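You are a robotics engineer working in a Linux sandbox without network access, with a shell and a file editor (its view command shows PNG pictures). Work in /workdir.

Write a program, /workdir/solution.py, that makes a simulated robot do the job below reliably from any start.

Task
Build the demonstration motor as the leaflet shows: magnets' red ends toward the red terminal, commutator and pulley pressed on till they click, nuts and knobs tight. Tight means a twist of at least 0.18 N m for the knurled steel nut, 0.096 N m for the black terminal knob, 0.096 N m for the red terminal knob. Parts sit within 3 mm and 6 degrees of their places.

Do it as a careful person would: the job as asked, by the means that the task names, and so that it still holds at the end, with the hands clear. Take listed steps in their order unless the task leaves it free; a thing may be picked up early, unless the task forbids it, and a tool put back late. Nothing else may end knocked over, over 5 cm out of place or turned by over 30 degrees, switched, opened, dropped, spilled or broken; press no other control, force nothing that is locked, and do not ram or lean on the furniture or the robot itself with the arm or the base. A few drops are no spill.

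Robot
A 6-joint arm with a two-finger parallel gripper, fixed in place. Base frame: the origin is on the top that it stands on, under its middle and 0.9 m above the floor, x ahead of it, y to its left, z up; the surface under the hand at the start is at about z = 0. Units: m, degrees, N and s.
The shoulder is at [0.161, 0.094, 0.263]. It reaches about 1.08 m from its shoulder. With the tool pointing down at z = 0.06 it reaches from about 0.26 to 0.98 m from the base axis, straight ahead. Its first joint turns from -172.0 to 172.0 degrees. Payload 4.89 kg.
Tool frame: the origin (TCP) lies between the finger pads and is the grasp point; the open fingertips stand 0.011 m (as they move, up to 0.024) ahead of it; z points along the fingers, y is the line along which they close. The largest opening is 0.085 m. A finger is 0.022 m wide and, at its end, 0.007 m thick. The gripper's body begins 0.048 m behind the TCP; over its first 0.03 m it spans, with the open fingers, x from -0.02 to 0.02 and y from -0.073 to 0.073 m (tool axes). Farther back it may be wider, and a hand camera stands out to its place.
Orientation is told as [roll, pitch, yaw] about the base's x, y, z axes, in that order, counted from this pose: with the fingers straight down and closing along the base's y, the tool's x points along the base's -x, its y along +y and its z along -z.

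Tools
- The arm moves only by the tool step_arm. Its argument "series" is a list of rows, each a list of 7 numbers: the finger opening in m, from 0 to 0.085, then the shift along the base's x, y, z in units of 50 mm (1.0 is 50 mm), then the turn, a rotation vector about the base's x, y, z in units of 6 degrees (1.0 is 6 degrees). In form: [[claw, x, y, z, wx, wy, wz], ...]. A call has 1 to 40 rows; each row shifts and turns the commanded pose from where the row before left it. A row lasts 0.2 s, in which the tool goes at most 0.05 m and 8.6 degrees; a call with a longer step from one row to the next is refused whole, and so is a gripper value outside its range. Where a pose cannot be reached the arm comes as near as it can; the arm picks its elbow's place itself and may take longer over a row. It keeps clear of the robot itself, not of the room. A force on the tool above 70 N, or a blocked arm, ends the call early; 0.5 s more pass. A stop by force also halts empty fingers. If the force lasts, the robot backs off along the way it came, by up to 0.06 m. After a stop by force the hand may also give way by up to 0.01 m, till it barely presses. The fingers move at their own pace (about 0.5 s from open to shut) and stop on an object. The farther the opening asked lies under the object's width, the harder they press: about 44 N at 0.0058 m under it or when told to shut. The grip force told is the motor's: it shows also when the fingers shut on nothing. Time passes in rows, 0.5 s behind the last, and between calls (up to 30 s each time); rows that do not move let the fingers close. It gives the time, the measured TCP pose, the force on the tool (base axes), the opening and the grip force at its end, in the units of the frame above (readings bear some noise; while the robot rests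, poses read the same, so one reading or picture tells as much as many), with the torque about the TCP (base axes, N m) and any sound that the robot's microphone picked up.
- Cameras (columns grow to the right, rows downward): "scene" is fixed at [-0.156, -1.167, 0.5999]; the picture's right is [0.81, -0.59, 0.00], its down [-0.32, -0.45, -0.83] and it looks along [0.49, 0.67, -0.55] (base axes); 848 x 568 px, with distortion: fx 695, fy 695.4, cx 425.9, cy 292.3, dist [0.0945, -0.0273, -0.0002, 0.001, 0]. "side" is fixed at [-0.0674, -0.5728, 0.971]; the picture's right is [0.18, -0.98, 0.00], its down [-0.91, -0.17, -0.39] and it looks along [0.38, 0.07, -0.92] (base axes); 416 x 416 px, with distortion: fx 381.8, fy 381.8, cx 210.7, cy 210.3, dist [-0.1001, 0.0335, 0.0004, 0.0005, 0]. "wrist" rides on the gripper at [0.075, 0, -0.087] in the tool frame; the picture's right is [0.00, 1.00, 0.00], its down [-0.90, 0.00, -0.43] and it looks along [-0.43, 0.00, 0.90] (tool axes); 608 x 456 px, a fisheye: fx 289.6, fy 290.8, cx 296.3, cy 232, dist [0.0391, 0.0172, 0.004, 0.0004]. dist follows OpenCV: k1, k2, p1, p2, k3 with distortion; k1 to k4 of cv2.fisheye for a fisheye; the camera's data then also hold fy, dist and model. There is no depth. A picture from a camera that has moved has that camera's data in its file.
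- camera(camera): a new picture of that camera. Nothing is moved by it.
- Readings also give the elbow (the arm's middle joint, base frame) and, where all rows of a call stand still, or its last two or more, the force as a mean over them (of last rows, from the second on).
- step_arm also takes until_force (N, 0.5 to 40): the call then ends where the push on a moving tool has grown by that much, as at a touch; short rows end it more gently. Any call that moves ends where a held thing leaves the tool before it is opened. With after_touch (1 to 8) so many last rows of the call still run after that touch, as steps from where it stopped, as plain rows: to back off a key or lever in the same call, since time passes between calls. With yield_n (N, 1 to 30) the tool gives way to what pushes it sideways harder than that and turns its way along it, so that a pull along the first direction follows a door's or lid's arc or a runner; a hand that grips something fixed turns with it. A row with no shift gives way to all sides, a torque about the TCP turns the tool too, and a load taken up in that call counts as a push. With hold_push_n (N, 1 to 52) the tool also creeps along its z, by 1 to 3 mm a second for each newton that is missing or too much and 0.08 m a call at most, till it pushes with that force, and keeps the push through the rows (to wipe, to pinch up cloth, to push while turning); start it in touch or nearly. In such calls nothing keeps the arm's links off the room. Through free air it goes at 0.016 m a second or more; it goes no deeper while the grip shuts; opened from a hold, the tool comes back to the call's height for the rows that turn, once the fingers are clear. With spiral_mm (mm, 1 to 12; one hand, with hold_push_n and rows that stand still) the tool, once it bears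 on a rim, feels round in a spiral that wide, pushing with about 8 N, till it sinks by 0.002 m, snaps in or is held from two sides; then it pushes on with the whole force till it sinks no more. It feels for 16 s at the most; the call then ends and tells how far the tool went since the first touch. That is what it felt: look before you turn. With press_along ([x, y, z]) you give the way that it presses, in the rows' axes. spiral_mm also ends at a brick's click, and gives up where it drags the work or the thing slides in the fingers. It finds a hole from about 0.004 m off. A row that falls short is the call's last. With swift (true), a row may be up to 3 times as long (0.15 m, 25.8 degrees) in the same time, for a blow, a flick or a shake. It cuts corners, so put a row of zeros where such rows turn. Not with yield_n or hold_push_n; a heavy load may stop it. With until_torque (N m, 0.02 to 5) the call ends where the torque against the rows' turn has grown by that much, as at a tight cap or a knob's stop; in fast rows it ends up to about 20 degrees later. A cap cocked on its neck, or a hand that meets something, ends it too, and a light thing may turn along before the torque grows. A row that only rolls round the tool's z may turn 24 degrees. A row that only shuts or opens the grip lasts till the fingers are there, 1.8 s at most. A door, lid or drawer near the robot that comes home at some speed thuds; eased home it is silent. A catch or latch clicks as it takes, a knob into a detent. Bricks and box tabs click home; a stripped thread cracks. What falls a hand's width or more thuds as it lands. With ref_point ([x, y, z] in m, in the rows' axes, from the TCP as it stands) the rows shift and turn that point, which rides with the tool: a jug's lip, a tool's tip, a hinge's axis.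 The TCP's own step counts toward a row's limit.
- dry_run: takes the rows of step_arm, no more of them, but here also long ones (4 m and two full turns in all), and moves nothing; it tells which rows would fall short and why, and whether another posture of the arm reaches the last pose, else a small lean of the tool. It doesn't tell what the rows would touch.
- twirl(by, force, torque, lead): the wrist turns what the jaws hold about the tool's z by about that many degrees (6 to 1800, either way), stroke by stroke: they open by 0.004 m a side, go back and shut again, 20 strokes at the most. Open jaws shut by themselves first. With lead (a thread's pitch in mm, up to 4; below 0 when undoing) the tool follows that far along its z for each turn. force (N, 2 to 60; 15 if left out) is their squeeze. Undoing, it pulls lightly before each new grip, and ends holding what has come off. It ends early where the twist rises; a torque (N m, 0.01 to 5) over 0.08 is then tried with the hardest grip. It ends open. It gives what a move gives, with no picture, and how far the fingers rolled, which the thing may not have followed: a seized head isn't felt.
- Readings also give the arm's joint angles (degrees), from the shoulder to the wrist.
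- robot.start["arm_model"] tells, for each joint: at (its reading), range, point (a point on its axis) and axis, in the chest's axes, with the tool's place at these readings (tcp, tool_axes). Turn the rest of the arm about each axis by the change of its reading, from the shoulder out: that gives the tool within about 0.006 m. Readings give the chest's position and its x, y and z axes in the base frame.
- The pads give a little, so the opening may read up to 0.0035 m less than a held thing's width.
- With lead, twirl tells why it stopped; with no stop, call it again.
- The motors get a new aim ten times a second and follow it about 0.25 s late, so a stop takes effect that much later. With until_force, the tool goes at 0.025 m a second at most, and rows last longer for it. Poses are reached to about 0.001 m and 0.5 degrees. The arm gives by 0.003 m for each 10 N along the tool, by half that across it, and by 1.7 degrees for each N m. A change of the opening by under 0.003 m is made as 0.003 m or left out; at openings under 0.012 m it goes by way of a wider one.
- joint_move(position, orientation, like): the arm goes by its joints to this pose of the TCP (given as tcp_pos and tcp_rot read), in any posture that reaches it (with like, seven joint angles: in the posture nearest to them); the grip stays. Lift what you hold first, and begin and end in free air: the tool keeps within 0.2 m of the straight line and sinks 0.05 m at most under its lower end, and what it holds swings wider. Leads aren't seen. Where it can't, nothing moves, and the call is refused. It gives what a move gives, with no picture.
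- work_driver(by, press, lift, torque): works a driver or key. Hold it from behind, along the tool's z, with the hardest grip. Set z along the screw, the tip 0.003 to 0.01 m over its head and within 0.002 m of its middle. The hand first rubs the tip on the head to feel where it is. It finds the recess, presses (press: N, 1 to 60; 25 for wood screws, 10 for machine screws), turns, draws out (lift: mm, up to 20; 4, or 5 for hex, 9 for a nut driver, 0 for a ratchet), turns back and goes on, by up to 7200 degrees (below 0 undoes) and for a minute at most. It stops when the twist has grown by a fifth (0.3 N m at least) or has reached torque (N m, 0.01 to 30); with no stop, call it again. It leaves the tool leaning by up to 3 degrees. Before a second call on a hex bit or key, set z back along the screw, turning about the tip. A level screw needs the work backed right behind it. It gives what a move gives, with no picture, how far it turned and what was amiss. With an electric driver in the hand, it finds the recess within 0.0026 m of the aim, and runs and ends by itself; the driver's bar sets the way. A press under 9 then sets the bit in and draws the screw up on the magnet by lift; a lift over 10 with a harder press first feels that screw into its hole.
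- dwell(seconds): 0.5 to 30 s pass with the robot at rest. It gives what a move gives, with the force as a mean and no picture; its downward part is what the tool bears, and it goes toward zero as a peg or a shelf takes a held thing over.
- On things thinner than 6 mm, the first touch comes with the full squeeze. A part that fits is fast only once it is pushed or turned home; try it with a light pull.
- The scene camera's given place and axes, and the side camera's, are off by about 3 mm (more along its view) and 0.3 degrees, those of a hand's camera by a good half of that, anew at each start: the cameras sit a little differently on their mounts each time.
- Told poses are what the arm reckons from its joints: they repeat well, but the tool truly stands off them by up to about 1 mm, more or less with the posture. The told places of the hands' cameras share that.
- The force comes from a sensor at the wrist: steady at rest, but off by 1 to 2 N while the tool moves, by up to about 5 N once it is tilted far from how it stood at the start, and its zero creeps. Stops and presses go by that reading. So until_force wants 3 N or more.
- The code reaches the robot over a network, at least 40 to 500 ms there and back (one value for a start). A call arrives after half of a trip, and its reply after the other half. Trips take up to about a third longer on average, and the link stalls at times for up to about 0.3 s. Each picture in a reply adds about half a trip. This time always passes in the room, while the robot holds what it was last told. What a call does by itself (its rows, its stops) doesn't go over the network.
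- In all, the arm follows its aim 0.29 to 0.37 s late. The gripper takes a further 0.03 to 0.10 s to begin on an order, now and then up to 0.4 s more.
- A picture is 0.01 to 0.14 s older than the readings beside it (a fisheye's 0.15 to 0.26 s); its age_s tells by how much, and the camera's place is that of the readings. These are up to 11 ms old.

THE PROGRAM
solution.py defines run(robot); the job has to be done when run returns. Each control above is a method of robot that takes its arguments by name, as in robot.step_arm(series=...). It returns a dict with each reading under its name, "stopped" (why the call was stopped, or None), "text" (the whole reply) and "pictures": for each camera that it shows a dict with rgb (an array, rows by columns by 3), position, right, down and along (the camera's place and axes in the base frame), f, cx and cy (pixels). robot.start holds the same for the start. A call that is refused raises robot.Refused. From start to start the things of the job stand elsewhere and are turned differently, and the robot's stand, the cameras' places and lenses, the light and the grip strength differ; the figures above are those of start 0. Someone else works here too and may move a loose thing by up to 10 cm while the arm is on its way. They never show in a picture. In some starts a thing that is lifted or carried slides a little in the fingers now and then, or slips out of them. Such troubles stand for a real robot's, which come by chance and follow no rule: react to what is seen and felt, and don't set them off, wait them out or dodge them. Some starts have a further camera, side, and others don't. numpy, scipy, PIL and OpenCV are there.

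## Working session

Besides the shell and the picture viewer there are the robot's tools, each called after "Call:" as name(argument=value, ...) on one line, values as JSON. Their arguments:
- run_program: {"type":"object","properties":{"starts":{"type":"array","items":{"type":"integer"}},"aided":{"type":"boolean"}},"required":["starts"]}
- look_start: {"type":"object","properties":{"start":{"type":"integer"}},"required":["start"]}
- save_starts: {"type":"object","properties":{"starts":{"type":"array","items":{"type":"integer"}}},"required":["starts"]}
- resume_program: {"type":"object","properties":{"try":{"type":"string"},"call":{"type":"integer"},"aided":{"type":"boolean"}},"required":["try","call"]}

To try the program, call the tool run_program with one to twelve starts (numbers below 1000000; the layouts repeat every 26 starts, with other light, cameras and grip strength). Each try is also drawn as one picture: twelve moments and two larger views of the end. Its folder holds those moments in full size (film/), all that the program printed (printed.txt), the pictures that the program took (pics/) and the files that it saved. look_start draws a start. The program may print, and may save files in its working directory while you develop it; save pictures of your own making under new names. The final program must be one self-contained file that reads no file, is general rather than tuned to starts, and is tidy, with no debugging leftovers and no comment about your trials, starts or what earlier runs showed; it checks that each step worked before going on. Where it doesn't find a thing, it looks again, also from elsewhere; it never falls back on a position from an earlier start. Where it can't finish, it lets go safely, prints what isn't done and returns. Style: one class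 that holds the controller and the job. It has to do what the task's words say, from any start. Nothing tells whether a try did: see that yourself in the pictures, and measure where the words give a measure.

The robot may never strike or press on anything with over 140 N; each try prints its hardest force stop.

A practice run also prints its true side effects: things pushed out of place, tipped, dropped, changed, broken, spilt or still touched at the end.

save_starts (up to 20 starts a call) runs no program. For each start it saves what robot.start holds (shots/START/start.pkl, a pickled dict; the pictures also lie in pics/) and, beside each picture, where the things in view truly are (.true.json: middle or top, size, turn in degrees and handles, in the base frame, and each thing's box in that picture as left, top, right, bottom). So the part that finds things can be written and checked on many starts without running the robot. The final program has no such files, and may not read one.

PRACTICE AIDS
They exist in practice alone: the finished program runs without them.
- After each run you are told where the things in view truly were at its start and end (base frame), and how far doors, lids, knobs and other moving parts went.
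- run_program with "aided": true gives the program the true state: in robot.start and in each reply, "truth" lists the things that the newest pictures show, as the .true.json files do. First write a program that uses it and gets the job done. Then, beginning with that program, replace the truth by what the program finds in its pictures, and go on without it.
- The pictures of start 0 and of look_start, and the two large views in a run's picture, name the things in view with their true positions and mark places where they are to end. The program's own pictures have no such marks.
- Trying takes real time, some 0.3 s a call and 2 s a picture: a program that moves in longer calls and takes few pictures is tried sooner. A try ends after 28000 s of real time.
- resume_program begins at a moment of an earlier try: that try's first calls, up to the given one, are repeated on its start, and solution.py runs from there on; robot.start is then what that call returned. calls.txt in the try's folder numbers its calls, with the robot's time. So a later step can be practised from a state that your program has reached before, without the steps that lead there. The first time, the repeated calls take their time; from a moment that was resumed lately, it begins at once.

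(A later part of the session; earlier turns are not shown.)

Call:
run_program(starts=[206,200,202,207])

```text
start 206: the program did not end by itself; ended at 1031 s after 488 calls; force stops 0; side effects: none; picture: runs/040_start206/film.png
truly, at the start (base frame, m): bearing cup middle [0.581, -0.073, 0.019], turned 159.0 degrees; wound rotor middle [0.499, -0.052, 0.059], turned 126.0 degrees; pole shoe middle [0.578, 0.062, 0.023], turned -170.0 degrees; bar magnet middle [0.403, -0.371, 0.008], turned 145.0 degrees; brush holder middle [0.836, -0.376, 0.043], turned 138.0 degrees; bridge pillar middle [0.861, -0.327, 0.048], turned -42.0 degrees; pole shoe middle [0.44, -0.342, 0.023], turned -155.0 degrees; bar magnet middle [0.74, -0.216, 0.008], turned -58.0 degrees; brush holder middle [0.799, -0.416, 0.043], turned 138.0 degrees; bridge pillar middle [0.91, -0.371, 0.048], turned -42.0 degrees; bearing bridge middle [0.836, -0.46, 0.022], turned -42.0 degrees; flanged bush middle [0.827, -0.317, 0.018], turned -131.0 degrees; copper commutator middle [0.308, -0.373, 0.008], turned -159.0 degrees; knurled steel nut middle [0.624, -0.445, 0.007], turned -88.0 degrees; black terminal knob middle [1.006, -0.422, 0.009], turned -15.0 degrees; knurled steel nut middle [0.909, -0.505, 0.007], turned -175.0 degrees
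truly, at the end (base frame, m): bearing cup middle [0.642, -0.314, 0.03], turned -166.0 degrees; wound rotor middle [0.641, -0.314, 0.083], turned 108.0 degrees; pole shoe middle [0.62, -0.292, 0.043], turned 135.0 degrees; bar magnet middle [0.588, -0.26, 0.046], turned -45.0 degrees; brush holder middle [0.602, -0.317, 0.054], turned -175.0 degrees; bridge pillar middle [0.678, -0.276, 0.059], turned -83.0 degrees; pole shoe middle [0.662, -0.334, 0.043], turned -45.0 degrees; bar magnet middle [0.694, -0.366, 0.046], turned -45.0 degrees; brush holder middle [0.681, -0.309, 0.054], turned 5.0 degrees; bridge pillar middle [0.605, -0.35, 0.059], turned -113.0 degrees; bearing bridge middle [0.641, -0.313, 0.102], turned -45.0 degrees; flanged bush middle [0.642, -0.314, 0.107], turned -143.0 degrees; copper commutator middle [0.641, -0.314, 0.08], turned -54.0 degrees; knurled steel nut middle [0.641, -0.364, 0.027], turned -13.0 degrees; black terminal knob middle [1.006, -0.422, 0.009], turned -15.0 degrees; knurled steel nut middle [0.679, -0.277, 0.118], turned 179.0 degrees
264 the rotor slipped out of the fingers
302 the rotor slipped out of the fingers
692 taking the knurled nut: the fingers didn't close on it as they should
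739 LET GO first nut at [-28.9  46.2  86.3]
848 no way found to take the knurled nut to its place
935 LET GO second nut at [ 35.6 -35.4  74.8]
1005 no way found to take the knurled nut to its place

start 200: the program ran to its end; ended at 1175 s after 503 calls; force stops 3, the hardest at 92 N; side effects: none; picture: runs/040_start200/film.png
truly, at the start (base frame, m): bearing cup middle [0.078, -0.716, 0.01], turned -167.0 degrees; wound rotor middle [0.511, -0.37, 0.059], turned 101.0 degrees; pole shoe middle [0.294, -0.453, 0.032], turned 135.0 degrees; bar magnet middle [0.23, -0.38, 0.017], turned -100.0 degrees; brush holder middle [0.329, -0.818, 0.043], turned 90.0 degrees; bridge pillar middle [0.382, -0.804, 0.048], turned -90.0 degrees; pole shoe middle [0.192, -0.319, 0.023], turned -81.0 degrees; bar magnet middle [0.08, -0.654, 0.008], turned 30.0 degrees; brush holder middle [0.275, -0.818, 0.043], turned 90.0 degrees; bridge pillar middle [0.382, -0.87, 0.048], turned -90.0 degrees; bearing bridge middle [0.267, -0.875, 0.022], turned -90.0 degrees; flanged bush middle [0.173, -0.838, 0.018], turned 145.0 degrees; copper commutator middle [0.023, -0.56, 0.008], turned -36.0 degrees; knurled steel nut middle [-0.01, -0.835, 0.007], turned -164.0 degrees; black terminal knob middle [0.079, -0.471, 0.009], turned -18.0 degrees; knurled steel nut middle [0.361, -0.945, 0.007], turned 93.0 degrees
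truly, at the end (base frame, m): bearing cup middle [0.232, -0.625, 0.03], turned -113.0 degrees; wound rotor middle [0.233, -0.626, 0.083], turned 59.0 degrees; pole shoe middle [0.232, -0.595, 0.043], turned 90.0 degrees; bar magnet middle [0.232, -0.7, 0.046], turned -90.0 degrees; brush holder middle [0.202, -0.6, 0.054], turned 140.0 degrees; bridge pillar middle [0.284, -0.625, 0.059], turned -129.0 degrees; pole shoe middle [0.232, -0.655, 0.043], turned -90.0 degrees; bar magnet middle [0.232, -0.55, 0.046], turned -90.0 degrees; brush holder middle [0.262, -0.65, 0.054], turned -40.0 degrees; bridge pillar middle [0.18, -0.625, 0.059], turned -149.0 degrees; bearing bridge middle [0.233, -0.625, 0.102], turned -90.0 degrees; flanged bush middle [0.233, -0.626, 0.107], turned 143.0 degrees; copper commutator middle [0.233, -0.626, 0.08], turned -37.0 degrees; knurled steel nut middle [0.265, -0.592, 0.027], turned -136.0 degrees; black terminal knob middle [0.095, -0.684, 0.009], turned 17.0 degrees; knurled steel nut middle [0.284, -0.625, 0.118], turned 81.0 degrees
643 LET GO first nut at [-32.9  34.1  78. ]
807 no way found to take the knurled nut to its place
824 no way found to take the knurled nut to its place
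900 the hand was stopped on its way
906 the hand was stopped on its way
914 the hand was stopped on its way
914 FAILED second nut
936 the arm fell short
958 LET GO red knob at [ 29.9 -41.1  72.3]
1095 LET GO black knob at [ 26.2 -34.4  84.5]
1170 no way found to take the black knob to its place
1170 harness out of time

start 202: the program ran to its end; ended at 1123 s after 523 calls; force stops 0; side effects: none; picture: runs/040_start202/film.png
truly, at the start (base frame, m): bearing cup middle [0.535, -0.004, 0.009], turned 36.0 degrees; wound rotor middle [0.562, -0.467, 0.059], turned 53.0 degrees; pole shoe middle [0.466, -0.122, 0.032], turned -34.0 degrees; bar magnet middle [0.357, -0.274, 0.008], turned 83.0 degrees; brush holder middle [0.867, -0.386, 0.043], turned 132.0 degrees; bridge pillar middle [0.897, -0.34, 0.048], turned -48.0 degrees; pole shoe middle [0.772, -0.3, 0.023], turned -104.0 degrees; bar magnet middle [0.664, -0.171, 0.008], turned -164.0 degrees; brush holder middle [0.827, -0.422, 0.043], turned 132.0 degrees; bridge pillar middle [0.941, -0.389, 0.048], turned -48.0 degrees; bearing bridge middle [0.859, -0.47, 0.022], turned -48.0 degrees; flanged bush middle [0.652, -0.567, 0.009], turned -68.0 degrees; copper commutator middle [0.578, -0.17, 0.017], turned -161.0 degrees; knurled steel nut middle [0.764, -0.488, 0.016], turned 129.0 degrees; black terminal knob middle [0.555, -0.395, 0.009], turned 36.0 degrees; knurled steel nut middle [0.709, -0.588, 0.007], turned -52.0 degrees
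truly, at the end (base frame, m): bearing cup middle [0.642, -0.313, 0.03], turned 110.0 degrees; wound rotor middle [0.641, -0.313, 0.083], turned 62.0 degrees; pole shoe middle [0.663, -0.334, 0.043], turned -45.0 degrees; bar magnet middle [0.589, -0.26, 0.046], turned -45.0 degrees; brush holder middle [0.602, -0.316, 0.054], turned -175.0 degrees; bridge pillar middle [0.678, -0.276, 0.059], turned -95.0 degrees; pole shoe middle [0.62, -0.292, 0.043], turned 136.0 degrees; bar magnet middle [0.694, -0.366, 0.046], turned -45.0 degrees; brush holder middle [0.681, -0.309, 0.054], turned 5.0 degrees; bridge pillar middle [0.605, -0.35, 0.059], turned -53.0 degrees; bearing bridge middle [0.641, -0.313, 0.102], turned -45.0 degrees; flanged bush middle [0.641, -0.314, 0.107], turned -44.0 degrees; copper commutator middle [0.641, -0.313, 0.08], turned -143.0 degrees; knurled steel nut middle [0.678, -0.276, 0.118], turned 147.0 degrees; black terminal knob middle [0.651, -0.258, 0.029], turned 47.0 degrees; knurled steel nut middle [0.605, -0.35, 0.118], turned -165.0 degrees
611 LET GO first nut at [ 31.8 -44.1  87.2]
727 LET GO second nut at [-28.4  39.7  94.6]
857 LET GO red knob at [ 32.4 -36.3 129. ]
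977 LET GO black knob at [-25.   43.8 132.6]
1052 no way found to take the black knob to its place
1118 no way found to take the black knob to its place
1118 harness out of time

start 207: the program ran to its end; ended at 713 s after 339 calls; force stops 0; side effects: none; picture: runs/040_start207/film.png
truly, at the start (base frame, m): bearing cup middle [0.367, -0.706, 0.01], turned 114.0 degrees; wound rotor middle [0.048, -0.524, 0.059], turned 145.0 degrees; pole shoe middle [0.133, -0.387, 0.032], turned 66.0 degrees; bar magnet middle [0.023, -0.624, 0.008], turned 106.0 degrees; brush holder middle [0.329, -0.818, 0.043], turned 90.0 degrees; bridge pillar middle [0.382, -0.804, 0.048], turned -90.0 degrees; pole shoe middle [0.015, -0.395, 0.023], turned 152.0 degrees; bar magnet middle [0.313, -0.436, 0.017], turned 70.0 degrees; brush holder middle [0.275, -0.818, 0.043], turned 90.0 degrees; bridge pillar middle [0.382, -0.87, 0.048], turned -90.0 degrees; bearing bridge middle [0.267, -0.875, 0.022], turned -90.0 degrees; flanged bush middle [0.247, -0.971, 0.009], turned -13.0 degrees; copper commutator middle [0.069, -0.738, 0.008], turned -120.0 degrees; knurled steel nut middle [0.179, -0.976, 0.007], turned -109.0 degrees; black terminal knob middle [0.442, -0.318, 0.009], turned 9.0 degrees; knurled steel nut middle [0.085, -0.929, 0.007], turned -12.0 degrees
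truly, at the end (base frame, m): bearing cup middle [0.232, -0.625, 0.03], turned 145.0 degrees; wound rotor middle [0.232, -0.625, 0.083], turned 84.0 degrees; pole shoe middle [0.232, -0.655, 0.043], turned -90.0 degrees; bar magnet middle [0.232, -0.55, 0.046], turned -90.0 degrees; brush holder middle [0.203, -0.6, 0.054], turned 140.0 degrees; bridge pillar middle [0.284, -0.625, 0.059], turned -132.0 degrees; pole shoe middle [0.232, -0.595, 0.043], turned 90.0 degrees; bar magnet middle [0.232, -0.7, 0.046], turned -90.0 degrees; brush holder middle [0.262, -0.65, 0.054], turned -40.0 degrees; bridge pillar middle [0.18, -0.625, 0.059], turned -143.0 degrees; bearing bridge middle [0.231, -0.625, 0.102], turned -90.0 degrees; flanged bush middle [0.232, -0.625, 0.107], turned -18.0 degrees; copper commutator middle [0.232, -0.625, 0.08], turned -6.0 degrees; knurled steel nut middle [0.284, -0.625, 0.118], turned -101.0 degrees; black terminal knob middle [0.442, -0.318, 0.009], turned 9.0 degrees; knurled steel nut middle [0.003, -0.806, 0.007], turned 1.0 degrees
634 LET GO first nut at [ 30.8 -44.7 110.3]
Traceback (most recent call last):
  File "solution.py", line 2325, in run
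    try: M.persist(M.advance)
         ~~~~~~~~~^^^^^^^^^^^
  File "solution.py", line 1440, in persist
    return action()
  File "solution.py", line 2316, in advance
    return _advance(self)
  File "solution.py", line 1449, in advance
    self.bring(step)
    ~~~~~~~~~~^^^^^^
  File "solution.py", line 1472, in bring
    self.pick(staging)
    ~~~~~~~~~^^^^^^^^^
  File "solution.py", line 1893, in pick
    self.hold, self.outline = inverse(part.pose) @ view.tool, Outline(sighting, part.pose)
                                                              ~~~~~~~^^^^^^^^^^^^^^^^^^^^^
  File "solution.py", line 690, in __init__
    points, normals, _, offset, plain = sighting.edges(pose, 2.0)
    ^^^^^^^^^^^^^^^^^^^^^^^^^^^^^^^^^
TypeError: cannot unpack non-iterable NoneType object
```

```bash
cd /workdir; f() { awk '/flanged bush: done/,0' runs/040_start$1/log.txt | grep -vE "look_at/travel|look_at/look|  pic |confirms|base (True|False)|dry|follow|None cpu" | cut -c1-175; }; echo "### 200"; f 200 | head -70; echo "### 206"; f 206 | tail -42; tail -3 runs/040_start206/calls.txt; tail -3 runs/040_start206/printed.txt; tail -3 runs/040_start206/log.txt | cut -c1-200
```

```text
### 200
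== t603 [1154 s real, cpu 121] flanged bush: done
     guess knurled nut [319. 129.   7.] tilt 0 score 0.78
   find_parts missing [] cpu 0
   plan knurled nut [ 210.6 -241.1    6.9] tilt 0 cost 1.2 w25 gap 12 lean 0/0 leeway 0.084 cpu 2.4
  #306 t625 pick/travel  n16 tcp [ 210.9 -241.6   91.7] F[-0.2  1.3 -0.1] Tz0.02 w37.6 j7 3
  #308 t629 pick/feel {'until_force': 6} n15 tcp [ 209.3 -240.9   26.3] F[-0.2  1.2  0.3] Tz0.01 w37.6 j7 3
  #309 t631 pick/set_fingers  n2 tcp [ 209.3 -240.9   26.2] F[-0.2  1.2  0.3] Tz0.01 w26.1 j7 3
  #311 t636 insert/travel  n18 tcp [-34.7  34.5 182.7] part [-33.1  33.8 156.7] F[ 0.4  1.1 -0.5] Tz0.02 w26.1 j7 -3
  #312 t640 insert/feel {'until_force': 5} n17 tcp [-34.7  34.6  97.3] part [-32.8  34.1  71.3] F[-0.4  0.8 -0.2] Tz0.02 w26.1 j7 -4
  #313 t641 insert/set_fingers  n2 tcp [-34.8  34.6  97.1] F[-0.4  0.8  0.2] Tz0.02 w33.7 j7 -4
  #314 t643 insert/move  n3 tcp [-35.   34.5 127. ] F[ 0.1  1.  -0.3] Tz0.00 w33.7 j7 -4
== t643 [1211 s real, cpu 125] LET GO first nut at [-32.9  34.1  78. ]
     guess knurled nut [ -5. -42. 119.] tilt 90 score 0.44
     guess knurled nut [-27. -10.  57.] tilt 112 score 0.52
     guess knurled nut [ -5. -43. 119.] tilt 90 score 0.42
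     guess knurled nut [-33.  34.  27.] tilt 0 score 0.56
     guess knurled nut [-20.  35. 114.] tilt 78 score 0.36
     guess knurled nut [-33.  34.  27.] tilt 0 score 0.67
     guess knurled nut [ -4. -42. 118.] tilt 90 score 0.41
     guess knurled nut [31. -1. 58.] tilt 79 score 0.60
   find_parts missing [] cpu 17
     guess knurled nut [-34.   2.  57.] tilt 71 score 0.48
     guess knurled nut [-33.  34.  27.] tilt 0 score 0.59
     guess knurled nut [-33.  34.  27.] tilt 0 score 0.65
     guess knurled nut [-33.  33.  27.] tilt 7 score 0.45
     guess knurled nut [-33.  34.  27.] tilt 0 score 0.59
     guess knurled nut [-33.  34.  27.] tilt 0 score 0.59
   find_parts missing [] cpu 11
   plan knurled nut [319.3 128.5   7.1] tilt 0 cost 5.9 w25 gap 12 lean 23/22 leeway 0.022 cpu 0.7
  #343 t738 pick/travel  n16 tcp [299.1 121.   89.1] F[0.9 0.3 0.7] Tz-0.07 w37.3 j7 -12
  #345 t742 pick/feel {'until_force': 6} n13 tcp [311.8 125.9  27.1] F[0.9 0.9 0.3] Tz-0.08 w37.3 j7 -12
  #346 t743 pick/set_fingers  n2 tcp [311.7 125.9  27.2] F[1.  0.8 0.7] Tz-0.05 w26.1 j7 -12
  #348 t747 insert/insert/travel  n14 tcp [ -8.5  51.5 168.3] part [ -0.1  52.  141.4] F[-0.   1.2  0. ] Tz-0.04 w26.1 j7 -2
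  #349 t748 insert/insert/feel {'until_force': 8} n2 tcp [ -8.5  51.4 160.2] part [ -0.1  52.1 133.3] F[0.4 0.7 0. ] Tz-0.04 w26.1 j7 -2
  #351 t750 insert/approach/move  n2 tcp [ -8.5  51.7 154.6] part [  0.   52.4 127.7] F[0.3 0.8 0.1] Tz-0.04 w26.1 j7 -2
  #352 t752 insert/lower/feel {'until_force': 5} n6 tcp [ -8.7  51.4 138.3] part [ -0.1  52.1 111.4] F[0.6 0.8 1.8] Tz-0.06 w26.1 j7 -2 stopped in row 6: touch
  #354 t754 release/set_fingers  n2 tcp [ -8.7  51.4 138.2] F[0.6 0.8 1. ] Tz-0.05 w34.0 j7 -2
  #355 t756 release/move  n3 tcp [-22.   49.2 170.3] F[0.8 0.6 0.4] Tz-0.06 w34.0 j7 -2
== t756 [1388 s real, cpu 166] first nut: done
== t756 [1437 s real, cpu 214] moving the knurled nut into the open with a fingertip
  #357 t792 nudge/travel  n23 tcp [-90.8  81.4 125.4] F[0.5 1.1 1.2] Tz-0.02 w0.0 j7 142
  #358 t796 nudge/feel {'until_force': 5} n15 tcp [-73.9  77.4  65.8] F[0.5 1.6 1.5] Tz0.00 w0.0 j7 141
  #359 t798 nudge/feel {'until_force': 5} n11 tcp [-36.6  40.5  64.2] F[0.5 1.4 0.7] Tz-0.01 w0.0 j7 136
  #360 t800 nudge/feel {'until_force': 5} n3 tcp [-36.   39.6  60.2] F[0.5 1.6 1.9] Tz0.01 w0.0 j7 136 stopped in row 3: touch
  #361 t803 nudge/feel {'until_force': 12} n11 tcp [-74.9  78.   59.9] F[0.3 1.  0.6] Tz-0.01 w0.0 j7 141
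  #362 t804 nudge/feel {'until_force': 15} n2 tcp [-73.8  78.   64.9] F[0.7 1.2 0.8] Tz-0.03 w0.0 j7 140
  #363 t807 nudge/feel {'until_force': 15} n7 tcp [-91.1  81.9  94.7] F[0.1 1.2 0.7] Tz0.02 w0.0 j7 141
== t807 [1485 s real, cpu 214] no way found to take the knurled nut to its place
     guess knurled nut [-33.  33.  27.] tilt 7 score 0.61
   find_parts missing [] cpu 4
== t824 [1515 s real, cpu 222] no way found to take the knurled nut to its place
     guess knurled nut [254. 222.  16.] tilt 85 score 0.42
     guess knurled nut [204. 220.  13.] tilt 86 score 0.47
   find_parts missing [] cpu 7
   find_parts missing ['knurled nut'] cpu 2
== t900 [1639 s real, cpu 236] the hand was stopped on its way
== t906 [1647 s real, cpu 236] the hand was stopped on its way
== t914 [1657 s real, cpu 237] the hand was stopped on its way
== t914 [1657 s real, cpu 237] FAILED second nut
   find_parts missing ['knurled nut'] cpu 3
   plan red knob [ 87.4 155.1   8.4] tilt 0 cost 1.6 w20 gap 12 lean 0/0 leeway 0.139 cpu 2.5
  #413 t936 pick/travel  n11 tcp [ 79.6 170.7  79.3] F[-0.1  1.6 -0. ] Tz0.02 w32.0 j7 6 stops so far: 3, the hardest at 92 N
== t936 [1689 s real, cpu 244] the arm fell short
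   plan red knob [ 87.4 155.1   8.4] tilt 0 cost 1.7 w20 gap 12 lean 0/0 leeway 0.139 cpu 2.1
  #414 t941 pick/travel  n8 tcp [ 87.1 155.2  95. ] F[ 0.1  1.1 -0.3] Tz0.00 w32.0 j7 -15 stops so far: 3, the hardest at 92 N
  #416 t945 pick/feel {'until_force': 6} n14 tcp [ 86.7 154.9  31.4] F[0.1 1.2 0.6] Tz0.01 w32.0 j7 -16 stops so far: 3, the hardest at 92 N
  #417 t946 pick/set_fingers  n2 tcp [ 86.6 154.9  31.3] F[-0.   1.2  0.3] Tz0.01 w19.5 j7 -16 stops so far: 3, the hardest at 92 N
  #419 t950 insert/travel  n14 tcp [ 27.4 -40.  172.5] part [ 28.  -40.7 141.2] F[-0.5  1.3 -0.3] Tz0.01 w19.5 j7 -0 stops so far: 3, the hardest at 92 N
  #420 t955 insert/feel {'until_force': 5} n16 tcp [ 29.1 -40.6  95.2] part [ 30.  -41.   63.9] F[0.3 1.2 0.1] Tz0.00 w19.5 j7 -0 stops so far: 3, the hardest at 92 N
  #421 t956 insert/set_fingers  n2 tcp [ 29.1 -40.6  95.1] F[0.3 1.1 0. ] Tz0.00 w28.4 j7 -0 stops so far: 3, the hardest at 92 N
### 206
  #408 t844 nudge/feel {'until_force': 12} n14 tcp [-49.2 112.9  57.9] F[ 0.9 -1.1  1.9] Tz-0.10 w0.0 j7 72
  #409 t845 nudge/feel {'until_force': 15} n2 tcp [-48.9 112.8  62.9] F[ 0.8 -1.   1.6] Tz-0.10 w0.0 j7 73
  #410 t848 nudge/feel {'until_force': 15} n8 tcp [-63.3 124.7  93. ] F[ 1.2 -1.   1.8] Tz-0.14 w0.0 j7 75
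== t848 [1622 s real, cpu 224] no way found to take the knurled nut to its place
     guess knurled nut [-29.  47.  28.] tilt 0 score 0.74
   find_parts missing [] cpu 1
   plan knurled nut [-29.3  47.   27.7] tilt 0 cost 16.2 w25 gap 7 lean 15/15 leeway 0.145 cpu 0.8
   plan knurled nut [-29.3  47.   27.7] tilt 0 cost 15.1 w25 gap 7 lean 15/1 leeway 0.145 cpu 2.3
== t865 [1653 s real, cpu 230] moving the knurled nut to where it can be taken better
  #419 t875 pick/travel  n19 tcp [-50.7  58.  111.6] F[ 1.  -0.4  1.6] Tz-0.04 w32.0 j7 42
  #421 t879 pick/feel {'until_force': 6} n15 tcp [-43.5  53.5  47.5] F[ 0.9 -0.3  1.4] Tz-0.04 w32.0 j7 41
  #422 t880 pick/set_fingers  n2 tcp [-43.5  53.4  47.4] F[ 0.7 -0.2  1.6] Tz-0.04 w25.2 j7 41
  #424 t886 set_down/travel  n18 tcp [ -46.9 -188.3   50.7] part [ -39.6 -190.4   21.7] F[ 0.7 -0.4  1. ] Tz0.00 w25.2 j7 2
  #426 t888 set_down/feel {'until_force': 4} n6 tcp [ -47.5 -187.7   31.8] part [ -39.8 -189.6    2.6] F[ 0.4 -0.6  2.2] Tz-0.01 w25.2 j7 2 stopped in row 6: touch
  #427 t889 set_down/release/set_fingers  n2 tcp [ -47.5 -187.7   31.8] F[ 0.3 -0.3  1.6] Tz0.00 w38.0 j7 2
  #428 t891 set_down/release/move  n3 tcp [ -47.9 -188.3   66.6] F[ 0.7 -0.5  0.4] Tz-0.03 w38.0 j7 2
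     guess knurled nut [ -40. -189.    6.] tilt 0 score 0.76
   find_parts missing [] cpu 0
   plan knurled nut [ -40.4 -188.7    5.6] tilt 0 cost 1.1 w25 gap 12 lean 0/0 leeway 0.180 cpu 2.0
  #443 t920 pick/travel  n16 tcp [ -41.1 -188.3   90.2] F[ 0.7 -0.2  0.9] Tz0.00 w37.6 j7 1
  #445 t924 pick/feel {'until_force': 6} n15 tcp [ -40.6 -188.    25.2] F[ 0.5 -0.2  1.3] Tz-0.01 w37.6 j7 1
  #446 t925 pick/set_fingers  n2 tcp [ -40.7 -188.1   25.1] F[ 0.5 -0.1  1.5] Tz-0.01 w25.2 j7 1
  #448 t929 insert/travel  n12 tcp [ 34.5 -34.7 162.8] part [ 35.4 -35.3 136.6] F[ 0.5 -0.4  0.9] Tz0.00 w25.2 j7 1
  #449 t932 insert/feel {'until_force': 5} n14 tcp [ 34.7 -34.8  94.3] part [ 35.6 -35.4  68.1] F[ 0.7 -0.4  0.9] Tz0.00 w25.2 j7 2
  #450 t934 insert/set_fingers  n2 tcp [ 34.6 -34.8  94.3] F[ 0.6 -0.4  1.3] Tz0.00 w34.0 j7 2
  #451 t935 insert/move  n3 tcp [ 34.7 -34.9 124.2] F[ 0.6 -0.3  0.5] Tz-0.01 w34.0 j7 2
== t935 [1748 s real, cpu 237] LET GO second nut at [ 35.6 -35.4  74.8]
     guess knurled nut [ 35. -36.  27.] tilt 0 score 0.77
   find_parts missing [] cpu 1
== t956 [1839 s real, cpu 298] moving the knurled nut into the open with a fingertip
  #466 t989 nudge/travel  n14 tcp [ 58.  -98.6 127.4] F[ 1.3 -1.   1.1] Tz-0.02 w0.0 j7 1
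  #467 t993 nudge/feel {'until_force': 5} n14 tcp [  50.  -103.    63.3] F[ 1.2 -0.4  1.4] Tz0.00 w0.0 j7 0
  #468 t997 nudge/feel {'until_force': 5} n15 tcp [ 31.5 -33.5  63.6] F[ 0.7 -1.1  0.6] Tz-0.03 w0.0 j7 5
  #469 t998 nudge/feel {'until_force': 5} n3 tcp [ 31.8 -34.8  58.6] F[ 0.6 -0.8  1.6] Tz-0.01 w0.0 j7 5 stopped in row 3: touch
  #470 t1002 nudge/feel {'until_force': 12} n14 tcp [  49.4 -101.2   58.3] F[ 1.4 -0.2  0.6] Tz0.01 w0.0 j7 0
  #471 t1003 nudge/feel {'until_force': 15} n3 tcp [  49.9 -101.8   64.2] F[ 0.9 -0.6  0.3] Tz-0.03 w0.0 j7 0
  #472 t1005 nudge/feel {'until_force': 15} n7 tcp [ 57.5 -99.   97.5] F[ 1.  -0.5  0.5] Tz-0.02 w0.0 j7 0
== t1005 [1892 s real, cpu 298] no way found to take the knurled nut to its place
   review ['red knob 0.49']
   find_parts missing ['knurled nut'] cpu 3
     guess knurled nut [ 35. -36.  27.] tilt 0 score 0.82
   find_parts missing [] cpu 1
486 1028.3 s camera
487 1031.0 s step_arm
488 1031.1 s camera
848 no way found to take the knurled nut to its place
935 LET GO second nut at [ 35.6 -35.4  74.8]
1005 no way found to take the knurled nut to its place
   plan knurled nut [ 35.5 -35.9  26.8] tilt 0 None cpu 0.7
   plan knurled nut [ 35.5 -35.9  26.8] tilt 0 None cpu 0.6
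   plan knurled nut [ 35.5 -35.9  26.8] tilt 0 None cpu 0.7
```

```bash
cd /workdir; f() { awk '/flanged bush: done/,0' runs/040_start$1/log.txt | grep -vE "look_at/travel|look_at/look|  pic |confirms|base (True|False)|dry|follow|None cpu" | cut -c1-175; }; echo "### 207"; f 207 | tail -32 | head -16; echo "### 202"; f 202 | grep -E "^==|nudge|guess"; echo "### 200 end";  f 200 | grep -E "^==|nudge|guess" | tail -22; dmesg 2>/dev/null | tail -3; cat /sys/fs/cgroup/memory.events /sys/fs/cgroup/memory.peak 2>/dev/null
```

```text
### 207
   plan knurled nut [ 30.  -50.6  27.3] tilt 0 cost 11.2 w25 gap 12 lean 8/8 leeway 0.098 cpu 1.6
== t685 [1217 s real, cpu 98] moving the knurled nut to where it can be taken better
  #329 t693 pick/travel  n12 tcp [ 43.9 -57.7 114.3] F[-0.1 -0.1  0. ] Tz0.01 w37.6 j7 25
  #331 t697 pick/feel {'until_force': 6} n15 tcp [ 40.1 -54.8  50.1] F[ 0.2 -0.1 -0.4] Tz0.01 w37.6 j7 26
  #332 t699 pick/set_fingers  n2 tcp [ 40.2 -54.8  50.3] F[ 0.2 -0.1  0.3] Tz0.02 w25.6 j7 26
Traceback (most recent call last):
  File "solution.py", line 2325, in run
    try: M.persist(M.advance)
         ~~~~~~~~~^^^^^^^^^^^
  File "solution.py", line 1440, in persist
    return action()
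  File "solution.py", line 2316, in advance
    return _advance(self)
  File "solution.py", line 1449, in advance
    self.bring(step)
    ~~~~~~~~~~^^^^^^
### 202
== t587 [1074 s real, cpu 93] flanged bush: done
== t611 [1112 s real, cpu 97] LET GO first nut at [ 31.8 -44.1  87.2]
     guess knurled nut [ 32. -44.  27.] tilt 0 score 0.82
== t659 [1197 s real, cpu 105] first nut: done
== t659 [1207 s real, cpu 116] moving the knurled nut to where it can be taken better
     guess knurled nut [ 100. -210.    6.] tilt 0 score 0.86
== t727 [1311 s real, cpu 120] LET GO second nut at [-28.4  39.7  94.6]
     guess knurled nut [-30.  77.  12.] tilt 91 score 0.83
     guess knurled nut [-30.  77.  13.] tilt 90 score 0.77
== t772 [1379 s real, cpu 131] moving the knurled nut to where it can be taken better
     guess knurled nut [  99. -209.    7.] tilt 0 score 0.85
== t837 [1490 s real, cpu 137] second nut: done
== t857 [1522 s real, cpu 140] LET GO red knob at [ 32.4 -36.3 129. ]
     guess red knob [85. -7. 63.] tilt 0 score 0.47
     guess red knob [ 33. -38.  28.] tilt 0 score 0.84
== t879 [1584 s real, cpu 162] moving the red knob to where it can be taken better
     guess red knob [ 100. -210.    8.] tilt 0 score 0.86
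== t957 [1710 s real, cpu 168] red knob: done
== t977 [1736 s real, cpu 171] LET GO black knob at [-25.   43.8 132.6]
     guess black knob [-25.  43.  28.] tilt 0 score 0.70
== t1001 [1841 s real, cpu 241] moving the black knob into the open with a fingertip
  #501 t1037 nudge/travel  n21 tcp [-105.6   65.   120.1] F[-0.7 -1.6  1.6] Tz0.10 w0.0 j7 -85
  #502 t1040 nudge/feel {'until_force': 5} n14 tcp [-82.9  67.2  63.9] F[-0.9 -1.4  1.3] Tz0.14 w0.0 j7 -86
  #503 t1044 nudge/feel {'until_force': 5} n11 tcp [-36.3  40.7  63.9] F[-0.6 -1.3  1.2] Tz0.10 w0.0 j7 -89
  #504 t1045 nudge/feel {'until_force': 5} n3 tcp [-36.6  40.9  59.3] F[-0.6 -1.4  2.7] Tz0.11 w0.0 j7 -89 stopped in row 3: touch
  #505 t1048 nudge/feel {'until_force': 12} n11 tcp [-83.1  66.5  58.8] F[-0.9 -2.2  0.7] Tz0.17 w0.0 j7 -86
  #506 t1049 nudge/feel {'until_force': 15} n2 tcp [-82.6  67.7  64. ] F[-0.7 -1.5  1. ] Tz0.10 w0.0 j7 -85
  #507 t1052 nudge/feel {'until_force': 15} n8 tcp [-105.9   66.4   90.3] F[ 0.  -2.   0.7] Tz0.11 w0.0 j7 -84
== t1052 [1893 s real, cpu 242] no way found to take the black knob to its place
     guess black knob [-25.  43.  28.] tilt 0 score 0.65
== t1068 [2002 s real, cpu 315] moving the black knob into the open with a fingertip
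  #516 t1103 nudge/travel  n23 tcp [-97.5  69.9 124.3] F[-0.3 -2.1  1.1] Tz0.10 w0.0 j7 108
  #517 t1107 nudge/feel {'until_force': 5} n15 tcp [-78.4  65.3  64.7] F[-0.4 -1.5  1.1] Tz0.05 w0.0 j7 107
  #518 t1110 nudge/feel {'until_force': 5} n11 tcp [-34.5  40.8  66.3] F[-0.2 -1.4  0.8] Tz0.04 w0.0 j7 103
  #519 t1112 nudge/feel {'until_force': 5} n3 tcp [-34.8  40.3  60.2] F[-0.4 -2.   3.1] Tz0.07 w0.0 j7 103 stopped in row 3: touch
  #520 t1115 nudge/feel {'until_force': 12} n10 tcp [-77.6  64.8  59.9] F[-0.8 -1.8  1.2] Tz0.09 w0.0 j7 107
  #521 t1116 nudge/feel {'until_force': 15} n3 tcp [-78.5  64.9  65.6] F[-0.7 -1.1  0.5] Tz0.05 w0.0 j7 107
  #522 t1118 nudge/feel {'until_force': 15} n7 tcp [-97.8  70.   93.9] F[-0.4 -1.9  0.7] Tz0.06 w0.0 j7 108
== t1118 [2056 s real, cpu 315] no way found to take the black knob to its place
== t1118 [2056 s real, cpu 315] harness out of time
### 200 end
     guess knurled nut [ -0.  52. 118.] tilt 0 score 0.50
     guess knurled nut [-30.  -5.  62.] tilt 72 score 0.49
     guess knurled nut [ -6.  21. 124.] tilt 100 score 0.38
     guess red knob [84.  2. 49.] tilt 97 score 0.72
     guess red knob [-65.   1.  52.] tilt 51 score 0.63
     guess red knob [ 30. -40.  28.] tilt 0 score 0.85
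== t981 [1778 s real, cpu 279] moving the red knob to where it can be taken better
     guess red knob [ 180. -230.    9.] tilt 0 score 0.87
== t1071 [1903 s real, cpu 287] red knob: done
== t1095 [1938 s real, cpu 289] LET GO black knob at [ 26.2 -34.4  84.5]
     guess knurled nut [ -0.  53. 118.] tilt 1 score 0.51
     guess black knob [ 27. -35.  27.] tilt 0 score 0.70
== t1118 [2054 s real, cpu 364] moving the black knob into the open with a fingertip
  #496 t1153 nudge/travel  n21 tcp [  71.6 -112.   124.7] F[-0.3  2.2 -0.4] Tz0.09 w0.0 j7 96 stops so far: 3, the hardest at 92 N
  #497 t1157 nudge/feel {'until_force': 5} n14 tcp [  53.4 -114.5   65. ] F[-0.2  2.2 -0.4] Tz0.08 w0.0 j7 97 stops so far: 3, the hardest at 92 N
  #498 t1161 nudge/feel {'until_force': 5} n16 tcp [ 33.  -39.5  65.1] F[-0.1  2.  -0.4] Tz0.07 w0.0 j7 100 stops so far: 3, the hardest at 92 N
  #499 t1162 nudge/feel {'until_force': 5} n3 tcp [ 33.5 -39.2  61.4] F[-0.3  2.6  1.2] Tz0.07 w0.0 j7 100 stops so far: 3, the hardest at 92 N stopped in row 3: touch
  #500 t1166 nudge/feel {'until_force': 12} n16 tcp [  52.8 -114.2   60.5] F[ 0.3  1.8 -0.7] Tz0.09 w0.0 j7 96 stops so far: 3, the hardest at 92 N
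  #501 t1168 nudge/feel {'until_force': 15} n2 tcp [  53.6 -114.8   65.8] F[ 0.4  2.1 -0.7] Tz0.10 w0.0 j7 96 stops so far: 3, the hardest at 92 N
  #502 t1170 nudge/feel {'until_force': 15} n7 tcp [  72.1 -113.6   95. ] F[ 0.   2.  -0.9] Tz0.08 w0.0 j7 97 stops so far: 3, the hardest at 92 N
== t1170 [2114 s real, cpu 364] no way found to take the black knob to its place
== t1170 [2114 s real, cpu 364] harness out of time
```

```bash
cd /workdir; ls; ls dev dev_039; wc -l dev/p*.py; diff -u dev_039/p4_arm.py dev/p4_arm.py; diff -u dev_039/p5_job.py dev/p5_job.py
```

```text
__pycache__
dev
dev_033
dev_037
dev_039
pics
runs
shots
solution.py
start0
dev:
base.pkl
cal.pkl
data.py
dimfit.py
doc.py
e1.py
e10.py
e2.py
e3.py
e4.py
e5.py
e6.py
e7.py
e8.py
e9.py
ed.py
ends.py
exp0.py
fitb2.py
fitb3.py
fitbase.py
fitobs.py
fitobs2.py
fitobs3.py
fitpaint.py
fitparts.py
furn.pkl
gmm.py
handchk.py
hdr.py
label.py
lib.py
mk.sh
mke.sh
mos2.py
mosaic.py
p1_geom.py
p2_models.py
p3_vision.py
p4_arm.py
p4b_find.py
p4b_old.py
p5_bak1.py
p5_job.py
p6_dev.py
paints.txt
pul.py
rl.py
samples.pkl
showfit.py
slide.py
spirals.py
survey0.py
t.py
t1.py
t10.py
t11.py
t12.py
t13.py
t14.py
t15.py
t16.py
t17.py
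t18.py
t19.py
t2.py
t20.py
t21.py
t22.py
t23.py
t24.py
t25.py
t26.py
t27.py
t28.py
t29.py
t3.py
t30.py
t31.py
t32.py
t33.py
t34.py
t35.py
t36.py
t37.py
t4.py
t5.py
t6.py
t7.py
t8.py
t9.py
tall.py
tb.py
tb2.py
tc.py
tchain.py
tdrop.py
tf.py
tl.py
tnudge.py
tp.py
tp2.py
tp3.py
tp4.py
tp5.py
tp6.py
tplan.py
v.py
vf.py
vh.py
vk.py
vp.py
x1.py
x2.py
x3.py
x4.py
x5.py
x6.py
x7.py
x8.py
yel.py

dev_039:
base.pkl
cal.pkl
data.py
dimfit.py
doc.py
e1.py
e10.py
e2.py
e3.py
e4.py
e5.py
e6.py
e7.py
e8.py
e9.py
ed.py
ends.py
exp0.py
fitb2.py
fitb3.py
fitbase.py
fitobs.py
fitobs2.py
fitobs3.py
fitpaint.py
fitparts.py
furn.pkl
gmm.py
handchk.py
hdr.py
label.py
lib.py
mk.sh
mke.sh
mos2.py
mosaic.py
p1_geom.py
p2_models.py
p3_vision.py
p4_arm.py
p4b_find.py
p4b_old.py
p5_bak1.py
p5_job.py
p6_dev.py
paints.txt
pul.py
rl.py
samples.pkl
showfit.py
slide.py
spirals.py
survey0.py
t.py
t1.py
t10.py
t11.py
t12.py
t13.py
t14.py
t15.py
t16.py
t17.py
t18.py
t19.py
t2.py
t20.py
t21.py
t22.py
t23.py
t24.py
t25.py
t26.py
t27.py
t28.py
t29.py
t3.py
t30.py
t31.py
t32.py
t33.py
t34.py
t35.py
t4.py
t5.py
t6.py
t7.py
t8.py
t9.py
tall.py
tb.py
tb2.py
tc.py
tchain.py
tdrop.py
tf.py
tl.py
tnudge.py
tp.py
tp2.py
tp3.py
tp4.py
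tp5.py
tp6.py
tplan.py
v.py
vf.py
vh.py
vk.py
vp.py
x1.py
x2.py
x3.py
x4.py
x5.py
x6.py
x7.py
yel.py
   239 dev/p1_geom.py
   199 dev/p2_models.py
   301 dev/p3_vision.py
   231 dev/p4_arm.py
   357 dev/p4b_find.py
   102 dev/p4b_old.py
   838 dev/p5_bak1.py
   887 dev/p5_job.py
    73 dev/p6_dev.py
    17 dev/pul.py
  3244 total
--- dev_039/p4_arm.py	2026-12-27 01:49:42.369391950 +0000
+++ dev/p4_arm.py	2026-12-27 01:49:42.405247007 +0000
@@ -137,14 +137,16 @@
         cells = np.clip((points[..., :2] - self.corner) / self.cell + 0.5, 0, self.size - 1).astype(int)
         return self.grown[reach][cells[..., 0], cells[..., 1]]
 
+    def gaps(self, points, margin):
+        return points[..., 2] - self.under(points, margin)
+
     def headroom(self, poses, points, margin):
         """For each pose, how far the lowest of the points that ride on it stays above the terrain."""
-        placed = points @ poses[:, :3, :3].transpose(0, 2, 1) + poses[:, None, :3, 3]
-        return (placed[..., 2] - self.under(placed, margin)).min(1)
+        return self.gaps(points @ poses[:, :3, :3].transpose(0, 2, 1) + poses[:, None, :3, 3], margin).min(1)
 
     def clears(self, posture):
         """Whether the arm's wrist and forearm stay off the terrain."""
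-        return (posture.links[..., 2] - self.under(posture.links, 0.06)).min(-1) > 0.06
+        return self.gaps(posture.links, 0.06).min(-1) > 0.06
 
     def room(self, tools, openings, best=3):
         """For each tool pose: 0 where the hand would touch something, up to best where it has ample room."""
@@ -159,6 +161,19 @@
         return grade
 
 
+class Underpass(Terrain):
+    """A terrain that also has room under the motor's bridge, for a hand that comes in from the side."""
+
+    ROOF = 0.095
+
+    def __init__(self, things, centre):
+        super().__init__(things, centre)
+        self.ground = Terrain([thing for thing in things if apply(thing.pose, thing.shape.points)[:, 2].min() < self.ROOF], centre)
+
+    def gaps(self, points, margin):
+        return np.maximum(super().gaps(points, margin), np.minimum(self.ground.gaps(points, margin), self.ROOF - points[..., 2]))
+
+
 Grasps = namedtuple("Grasps", "tool width family cost skew")
 PAD_SPOTS = [(11, 0), (7, 0), (5, 0), (3, 0), (2, 5), (2, -5), (3, 9), (3, -9), (0, 0), (-1, 2), (-1, -2)]
 
--- dev_039/p5_job.py	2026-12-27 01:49:42.380657779 +0000
+++ dev/p5_job.py	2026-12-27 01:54:51.069842360 +0000
@@ -156,6 +156,9 @@
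         self.todo = [other for other in self.steps if other is step or other in self.todo]
         raise Setback(f"the {step.name} {why}")
 
+    def fitted(self, kind):
+        return any(part.kind is kind for part in self.bench.built)
+
     def sits(self, part, step):
         place = Thing(step.kind, self.bench.base.pose @ step.pose)
         return norm(part.middle - place.middle) < 2.5 * MM and step.kind.angle_between(part.pose, place.pose) < 5
@@ -187,25 +190,25 @@
         self.bias += (view.tool - self.tool)[:3, 3]
         return view
 
-    def viewpoint(self, point, distance, roll=0):
-        """A free pose from which the hand's camera looks down on a point, as nearly as asked."""
+    def viewpoint(self, point, distance, roll=0, side=UP):
+        """A free pose from which the hand's camera looks at a point from one side, as nearly as asked."""
         leans = [np.eye(4)] + [flat(yaw=way) @ frame(turn=(lean, 0, 0)) for lean in (12, 24, 36, 48) for way in range(0, 360, 45)]
         tools = np.array([lean @ flat(yaw=yaw) @ HAND_DOWN for lean in leans for yaw in range(0, 360, 15)] * 6)
         farther = np.repeat([0, -0.04, 0.03, 0.06, 0.1, 0.15], len(tools) // 6)
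         tools[:, :3, 3] = point - dot(tools[:, :3, :3], (CAMERA[:3, 3] + (distance + farther[:, None]) * self.GAZE)[:, None])
-        posture, terrain = Posture(tools), self.overview()
-        cost = lean_of(tools) / 15 + np.abs(farther) / 0.03 + np.abs(posture.roll - roll) / 40 + self.mistrust(tools)
+        posture, terrain, askew = Posture(tools), self.overview(), lean_of(inverse(tipped(side)) @ tools)
+        cost = askew / 15 + np.abs(farther) / 0.03 + np.abs(posture.roll - roll) / 40 + self.mistrust(tools)
         order = np.argsort(cost)
         for tool in tools[order[((posture.leeway > 0.02) & terrain.clears(posture))[order]]]:
             if terrain.headroom(tool[None], self.probes(FULLY_OPEN), 0.02)[0] > self.CLEARANCE:
                 return tool
         return None
 
-    def look_at(self, points, distance, rolls=(0,)):
+    def look_at(self, points, distance, rolls=(0,), side=UP):
         """Pictures of those of the points that the camera can be brought over."""
         views = []
         for point, roll in product(points, rolls):
-            tool = self.viewpoint(point, distance, roll)
+            tool = self.viewpoint(point, distance, roll, side)
             if tool is not None:
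                 with suppress(NoWay):
                     self.travel(tool, FULLY_OPEN)
@@ -216,6 +219,13 @@
         first = np.random.default_rng(round(self.reading["time"])).uniform(0, 90)
         return self.look_at([point + apply(flat(yaw=first + yaw), (radius, 0, 0)) for yaw in range(0, 360, 90)], distance)
 
+    def look_under_bridge(self, point):
+        """Slanted pictures of the motor's half that a point is in, from where the brush holder leaves it open."""
+        base = self.bench.base.pose
+        half = base @ flat(yaw=180 * (apply(inverse(base), point)[1] > 0))
+        sides = [(half @ flat(yaw=yaw) @ frame(turn=(0, 36, 0)))[:3, 2] for yaw in (-10, -50, -115)]
+        return [view for side in sides for view in self.look_at([apply(half, (0, -0.035, 0.03))], 0.17, side=side)]
+
     def take_stock(self):
         """Finds the base, how the hand's camera sits, the furniture and the parts."""
         bench = self.bench = Bench()
@@ -259,6 +269,8 @@
         """Looks round a point, brings what is known there up to date and returns the parts newly found."""
         level = min(point[2], self.overview(unseen=False).under(point, 0.02))
         views = self.look_round(np.r_[point[:2], level], distance / 3, distance)
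+        if self.fitted(BRIDGE) and norm((point - self.bench.base.middle)[:2]) < 0.08:
+            views += self.look_under_bridge(point)
         near_base = self.locate_base(views)
         self.bench.follow_trays(views)
         self.bench.review(views)
@@ -291,6 +303,7 @@
             self.survey(offset=offset)
         self.bench.phantoms.clear()
         self.scarce.add(kind)
+        self.lost += [apply(self.bench.base.pose, (0, y, 0.03)) for y in (-0.035, 0.035)]
         raise Setback(f"no {kind.name} was found")
 
     def inspect(self, part):
@@ -453,39 +466,41 @@
         return None
 
     def ways_out(self, part):
-        """Level shifts of a part that nothing stops: first those after which it can be taken, and that end in the open."""
+        """Level shifts of a part that nothing stops and that leave it no more hemmed in than it is: first those
+        that end in the open, and after which it can be taken."""
         others = [thing for thing in self.bench.things(but=part) if norm(thing.middle - part.middle) < thing.shape.radius + 0.15]
         terrain, points = Terrain(others, part.middle), apply(part.pose, part.shape.probes) + UP * 2 * MM
+        sunk = [max(thing.depth_of(points).max(), 0) for thing in others]
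 
-        def stops(shift):
-            return any(thing.depth_of(points + shift).max() > max(thing.depth_of(points).max(), 0) + MM for thing in others)
+        def free(shift):
+            return all(thing.depth_of(points + shift).max() < depth + MM for thing, depth in zip(others, sunk))
 
         def crowding(shift):
             end = part.middle + shift
             walls = sum((terrain.under(end, margin) - end[2]).clip(0, 0.05) for margin in (0.012, 0.018, 0.025, 0.035, 0.05))
             return 100 * walls + 30 * norm(shift)
 
-        ways = [list(takewhile(lambda shift: not stops(shift), np.outer(np.arange(0.004, 0.082, 0.004), flat(yaw=way)[:3, 0])))
-                for way in range(0, 360, 15)]
+        ways = [list(takewhile(free, np.outer(np.arange(0.004, 0.082, 0.004), flat(yaw=way)[:3, 0]))) for way in range(0, 360, 15)]
         shifts = [shift for way in ways if len(way) > 1 for shift in (min(way[1:], key=crowding), way[-1])]
-        grasps = grasps_of(part.kind)
+        grasps, before = grasps_of(part.kind), crowding(np.zeros(3))
         picks = self.rate(part, [shifted(part.pose, shift) for shift in shifts], grasps.tool, grasps.width, self.PICK_GAPS, 70)[0]
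-        costs = (picks + grasps.cost).min(1).clip(max=30) + [crowding(shift) for shift in shifts]
-        return [shifts[k] for k in np.argsort(costs)[:24]]
+        picks, after = (picks + grasps.cost).min(1), np.array([crowding(shift) for shift in shifts])
+        return [shifts[k] for k in np.argsort(picks.clip(max=30) + after)[:24] if np.isfinite(picks[k]) or after[k] < before]
 
     def nudge_plan(self, part):
         """How a fingertip can push a part into the open, or else draw it there by its top; or None."""
-        others, itself = Terrain(self.bench.things(but=part), part.middle), Terrain([part], part.middle, 0.14)
+        others, itself = self.bench.things(but=part), Terrain([part], part.middle, 0.14)
+        from_above, from_aside = Terrain(others, part.middle), Underpass(others, part.middle)
         overview, dice = self.overview(but=part), np.random.default_rng(round(self.reading["time"]))
-        fingers = [(0, 0, False), (0.07, 1, False), (0.07, -1, False)] + [(0, 0, True)] * 4
+        fingers = [(opening, side, on_top) for on_top in (False, True) for opening, side in ((0, 0), (0.07, 1), (0.07, -1))]
         for shift, (opening, side, on_top) in product(self.ways_out(part), fingers):
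             way = unit(shift)
             tools, stroke = pushes(part, way, opening, side, on_top, dice), shift + way * 6 * MM
-            for share in (0, 0.33, 0.67, 1):
+            for share in (0, 0.2, 0.4, 0.7, 1):
                 posture = Posture(shifted(tools, share * stroke))
-                tools = tools[(posture.leeway > 0.003) & overview.clears(posture)][:2000 if on_top else None]
-                offsets = [np.eye(4)] + [self.BACK_OFF] * (share == 1 or not on_top)
-                for terrain, offset in product([others] if share else [others, itself], offsets):
+                tools = tools[(posture.leeway > 0.003) & overview.clears(posture)]
+                tests = [(from_aside, np.eye(4))] + [(from_above, self.BACK_OFF)] * (share == 1 or not on_top)
+                for terrain, offset in tests + [(itself, offset) for _, offset in tests if not share]:
                     tools = tools[terrain.room(shifted(tools, share * stroke) @ offset, [opening], 1) > 0]
             engaged = shifted(tools, 0.012 * (-UP if on_top else way))
             tools = tools[itself.headroom(engaged, hand_probes(round(opening / MM))[0], 0) < -2 * MM]
@@ -510,6 +525,8 @@
                 self.feel(shifted(plan.tool, -UP * 11 * MM))
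             self.feel(shifted(self.tool, (end - self.tool)[:3, 3] * [1, 1, 0]), force=12 if plan.on_top else 5)
             part.pose = shifted(part.pose, (self.tool - plan.tool)[:3, 3] * [0.7, 0.7, 0])
+            if plan.on_top:
+                self.feel(shifted(self.tool, UP * (end - self.tool)[2, 3]), end, force=15)
         self.feel(self.tool @ self.BACK_OFF, force=15)
 
     def pick(self, plan):
@@ -606,7 +623,7 @@
         self.move(*(shifted(self.carrying(goal, step.rim + lift), aside) for lift in (0.01, 0.005)), pace=0.01)
         self.feel(shifted(self.carrying(goal, step.rim - 6 * MM), aside), force=4)
         if self.lift_over(goal) > step.rim - 3 * MM:
-            if not any(part.kind is BRIDGE for part in self.bench.built):
+            if not self.fitted(BRIDGE):
                 return False
             self.spiral()
         else:
```

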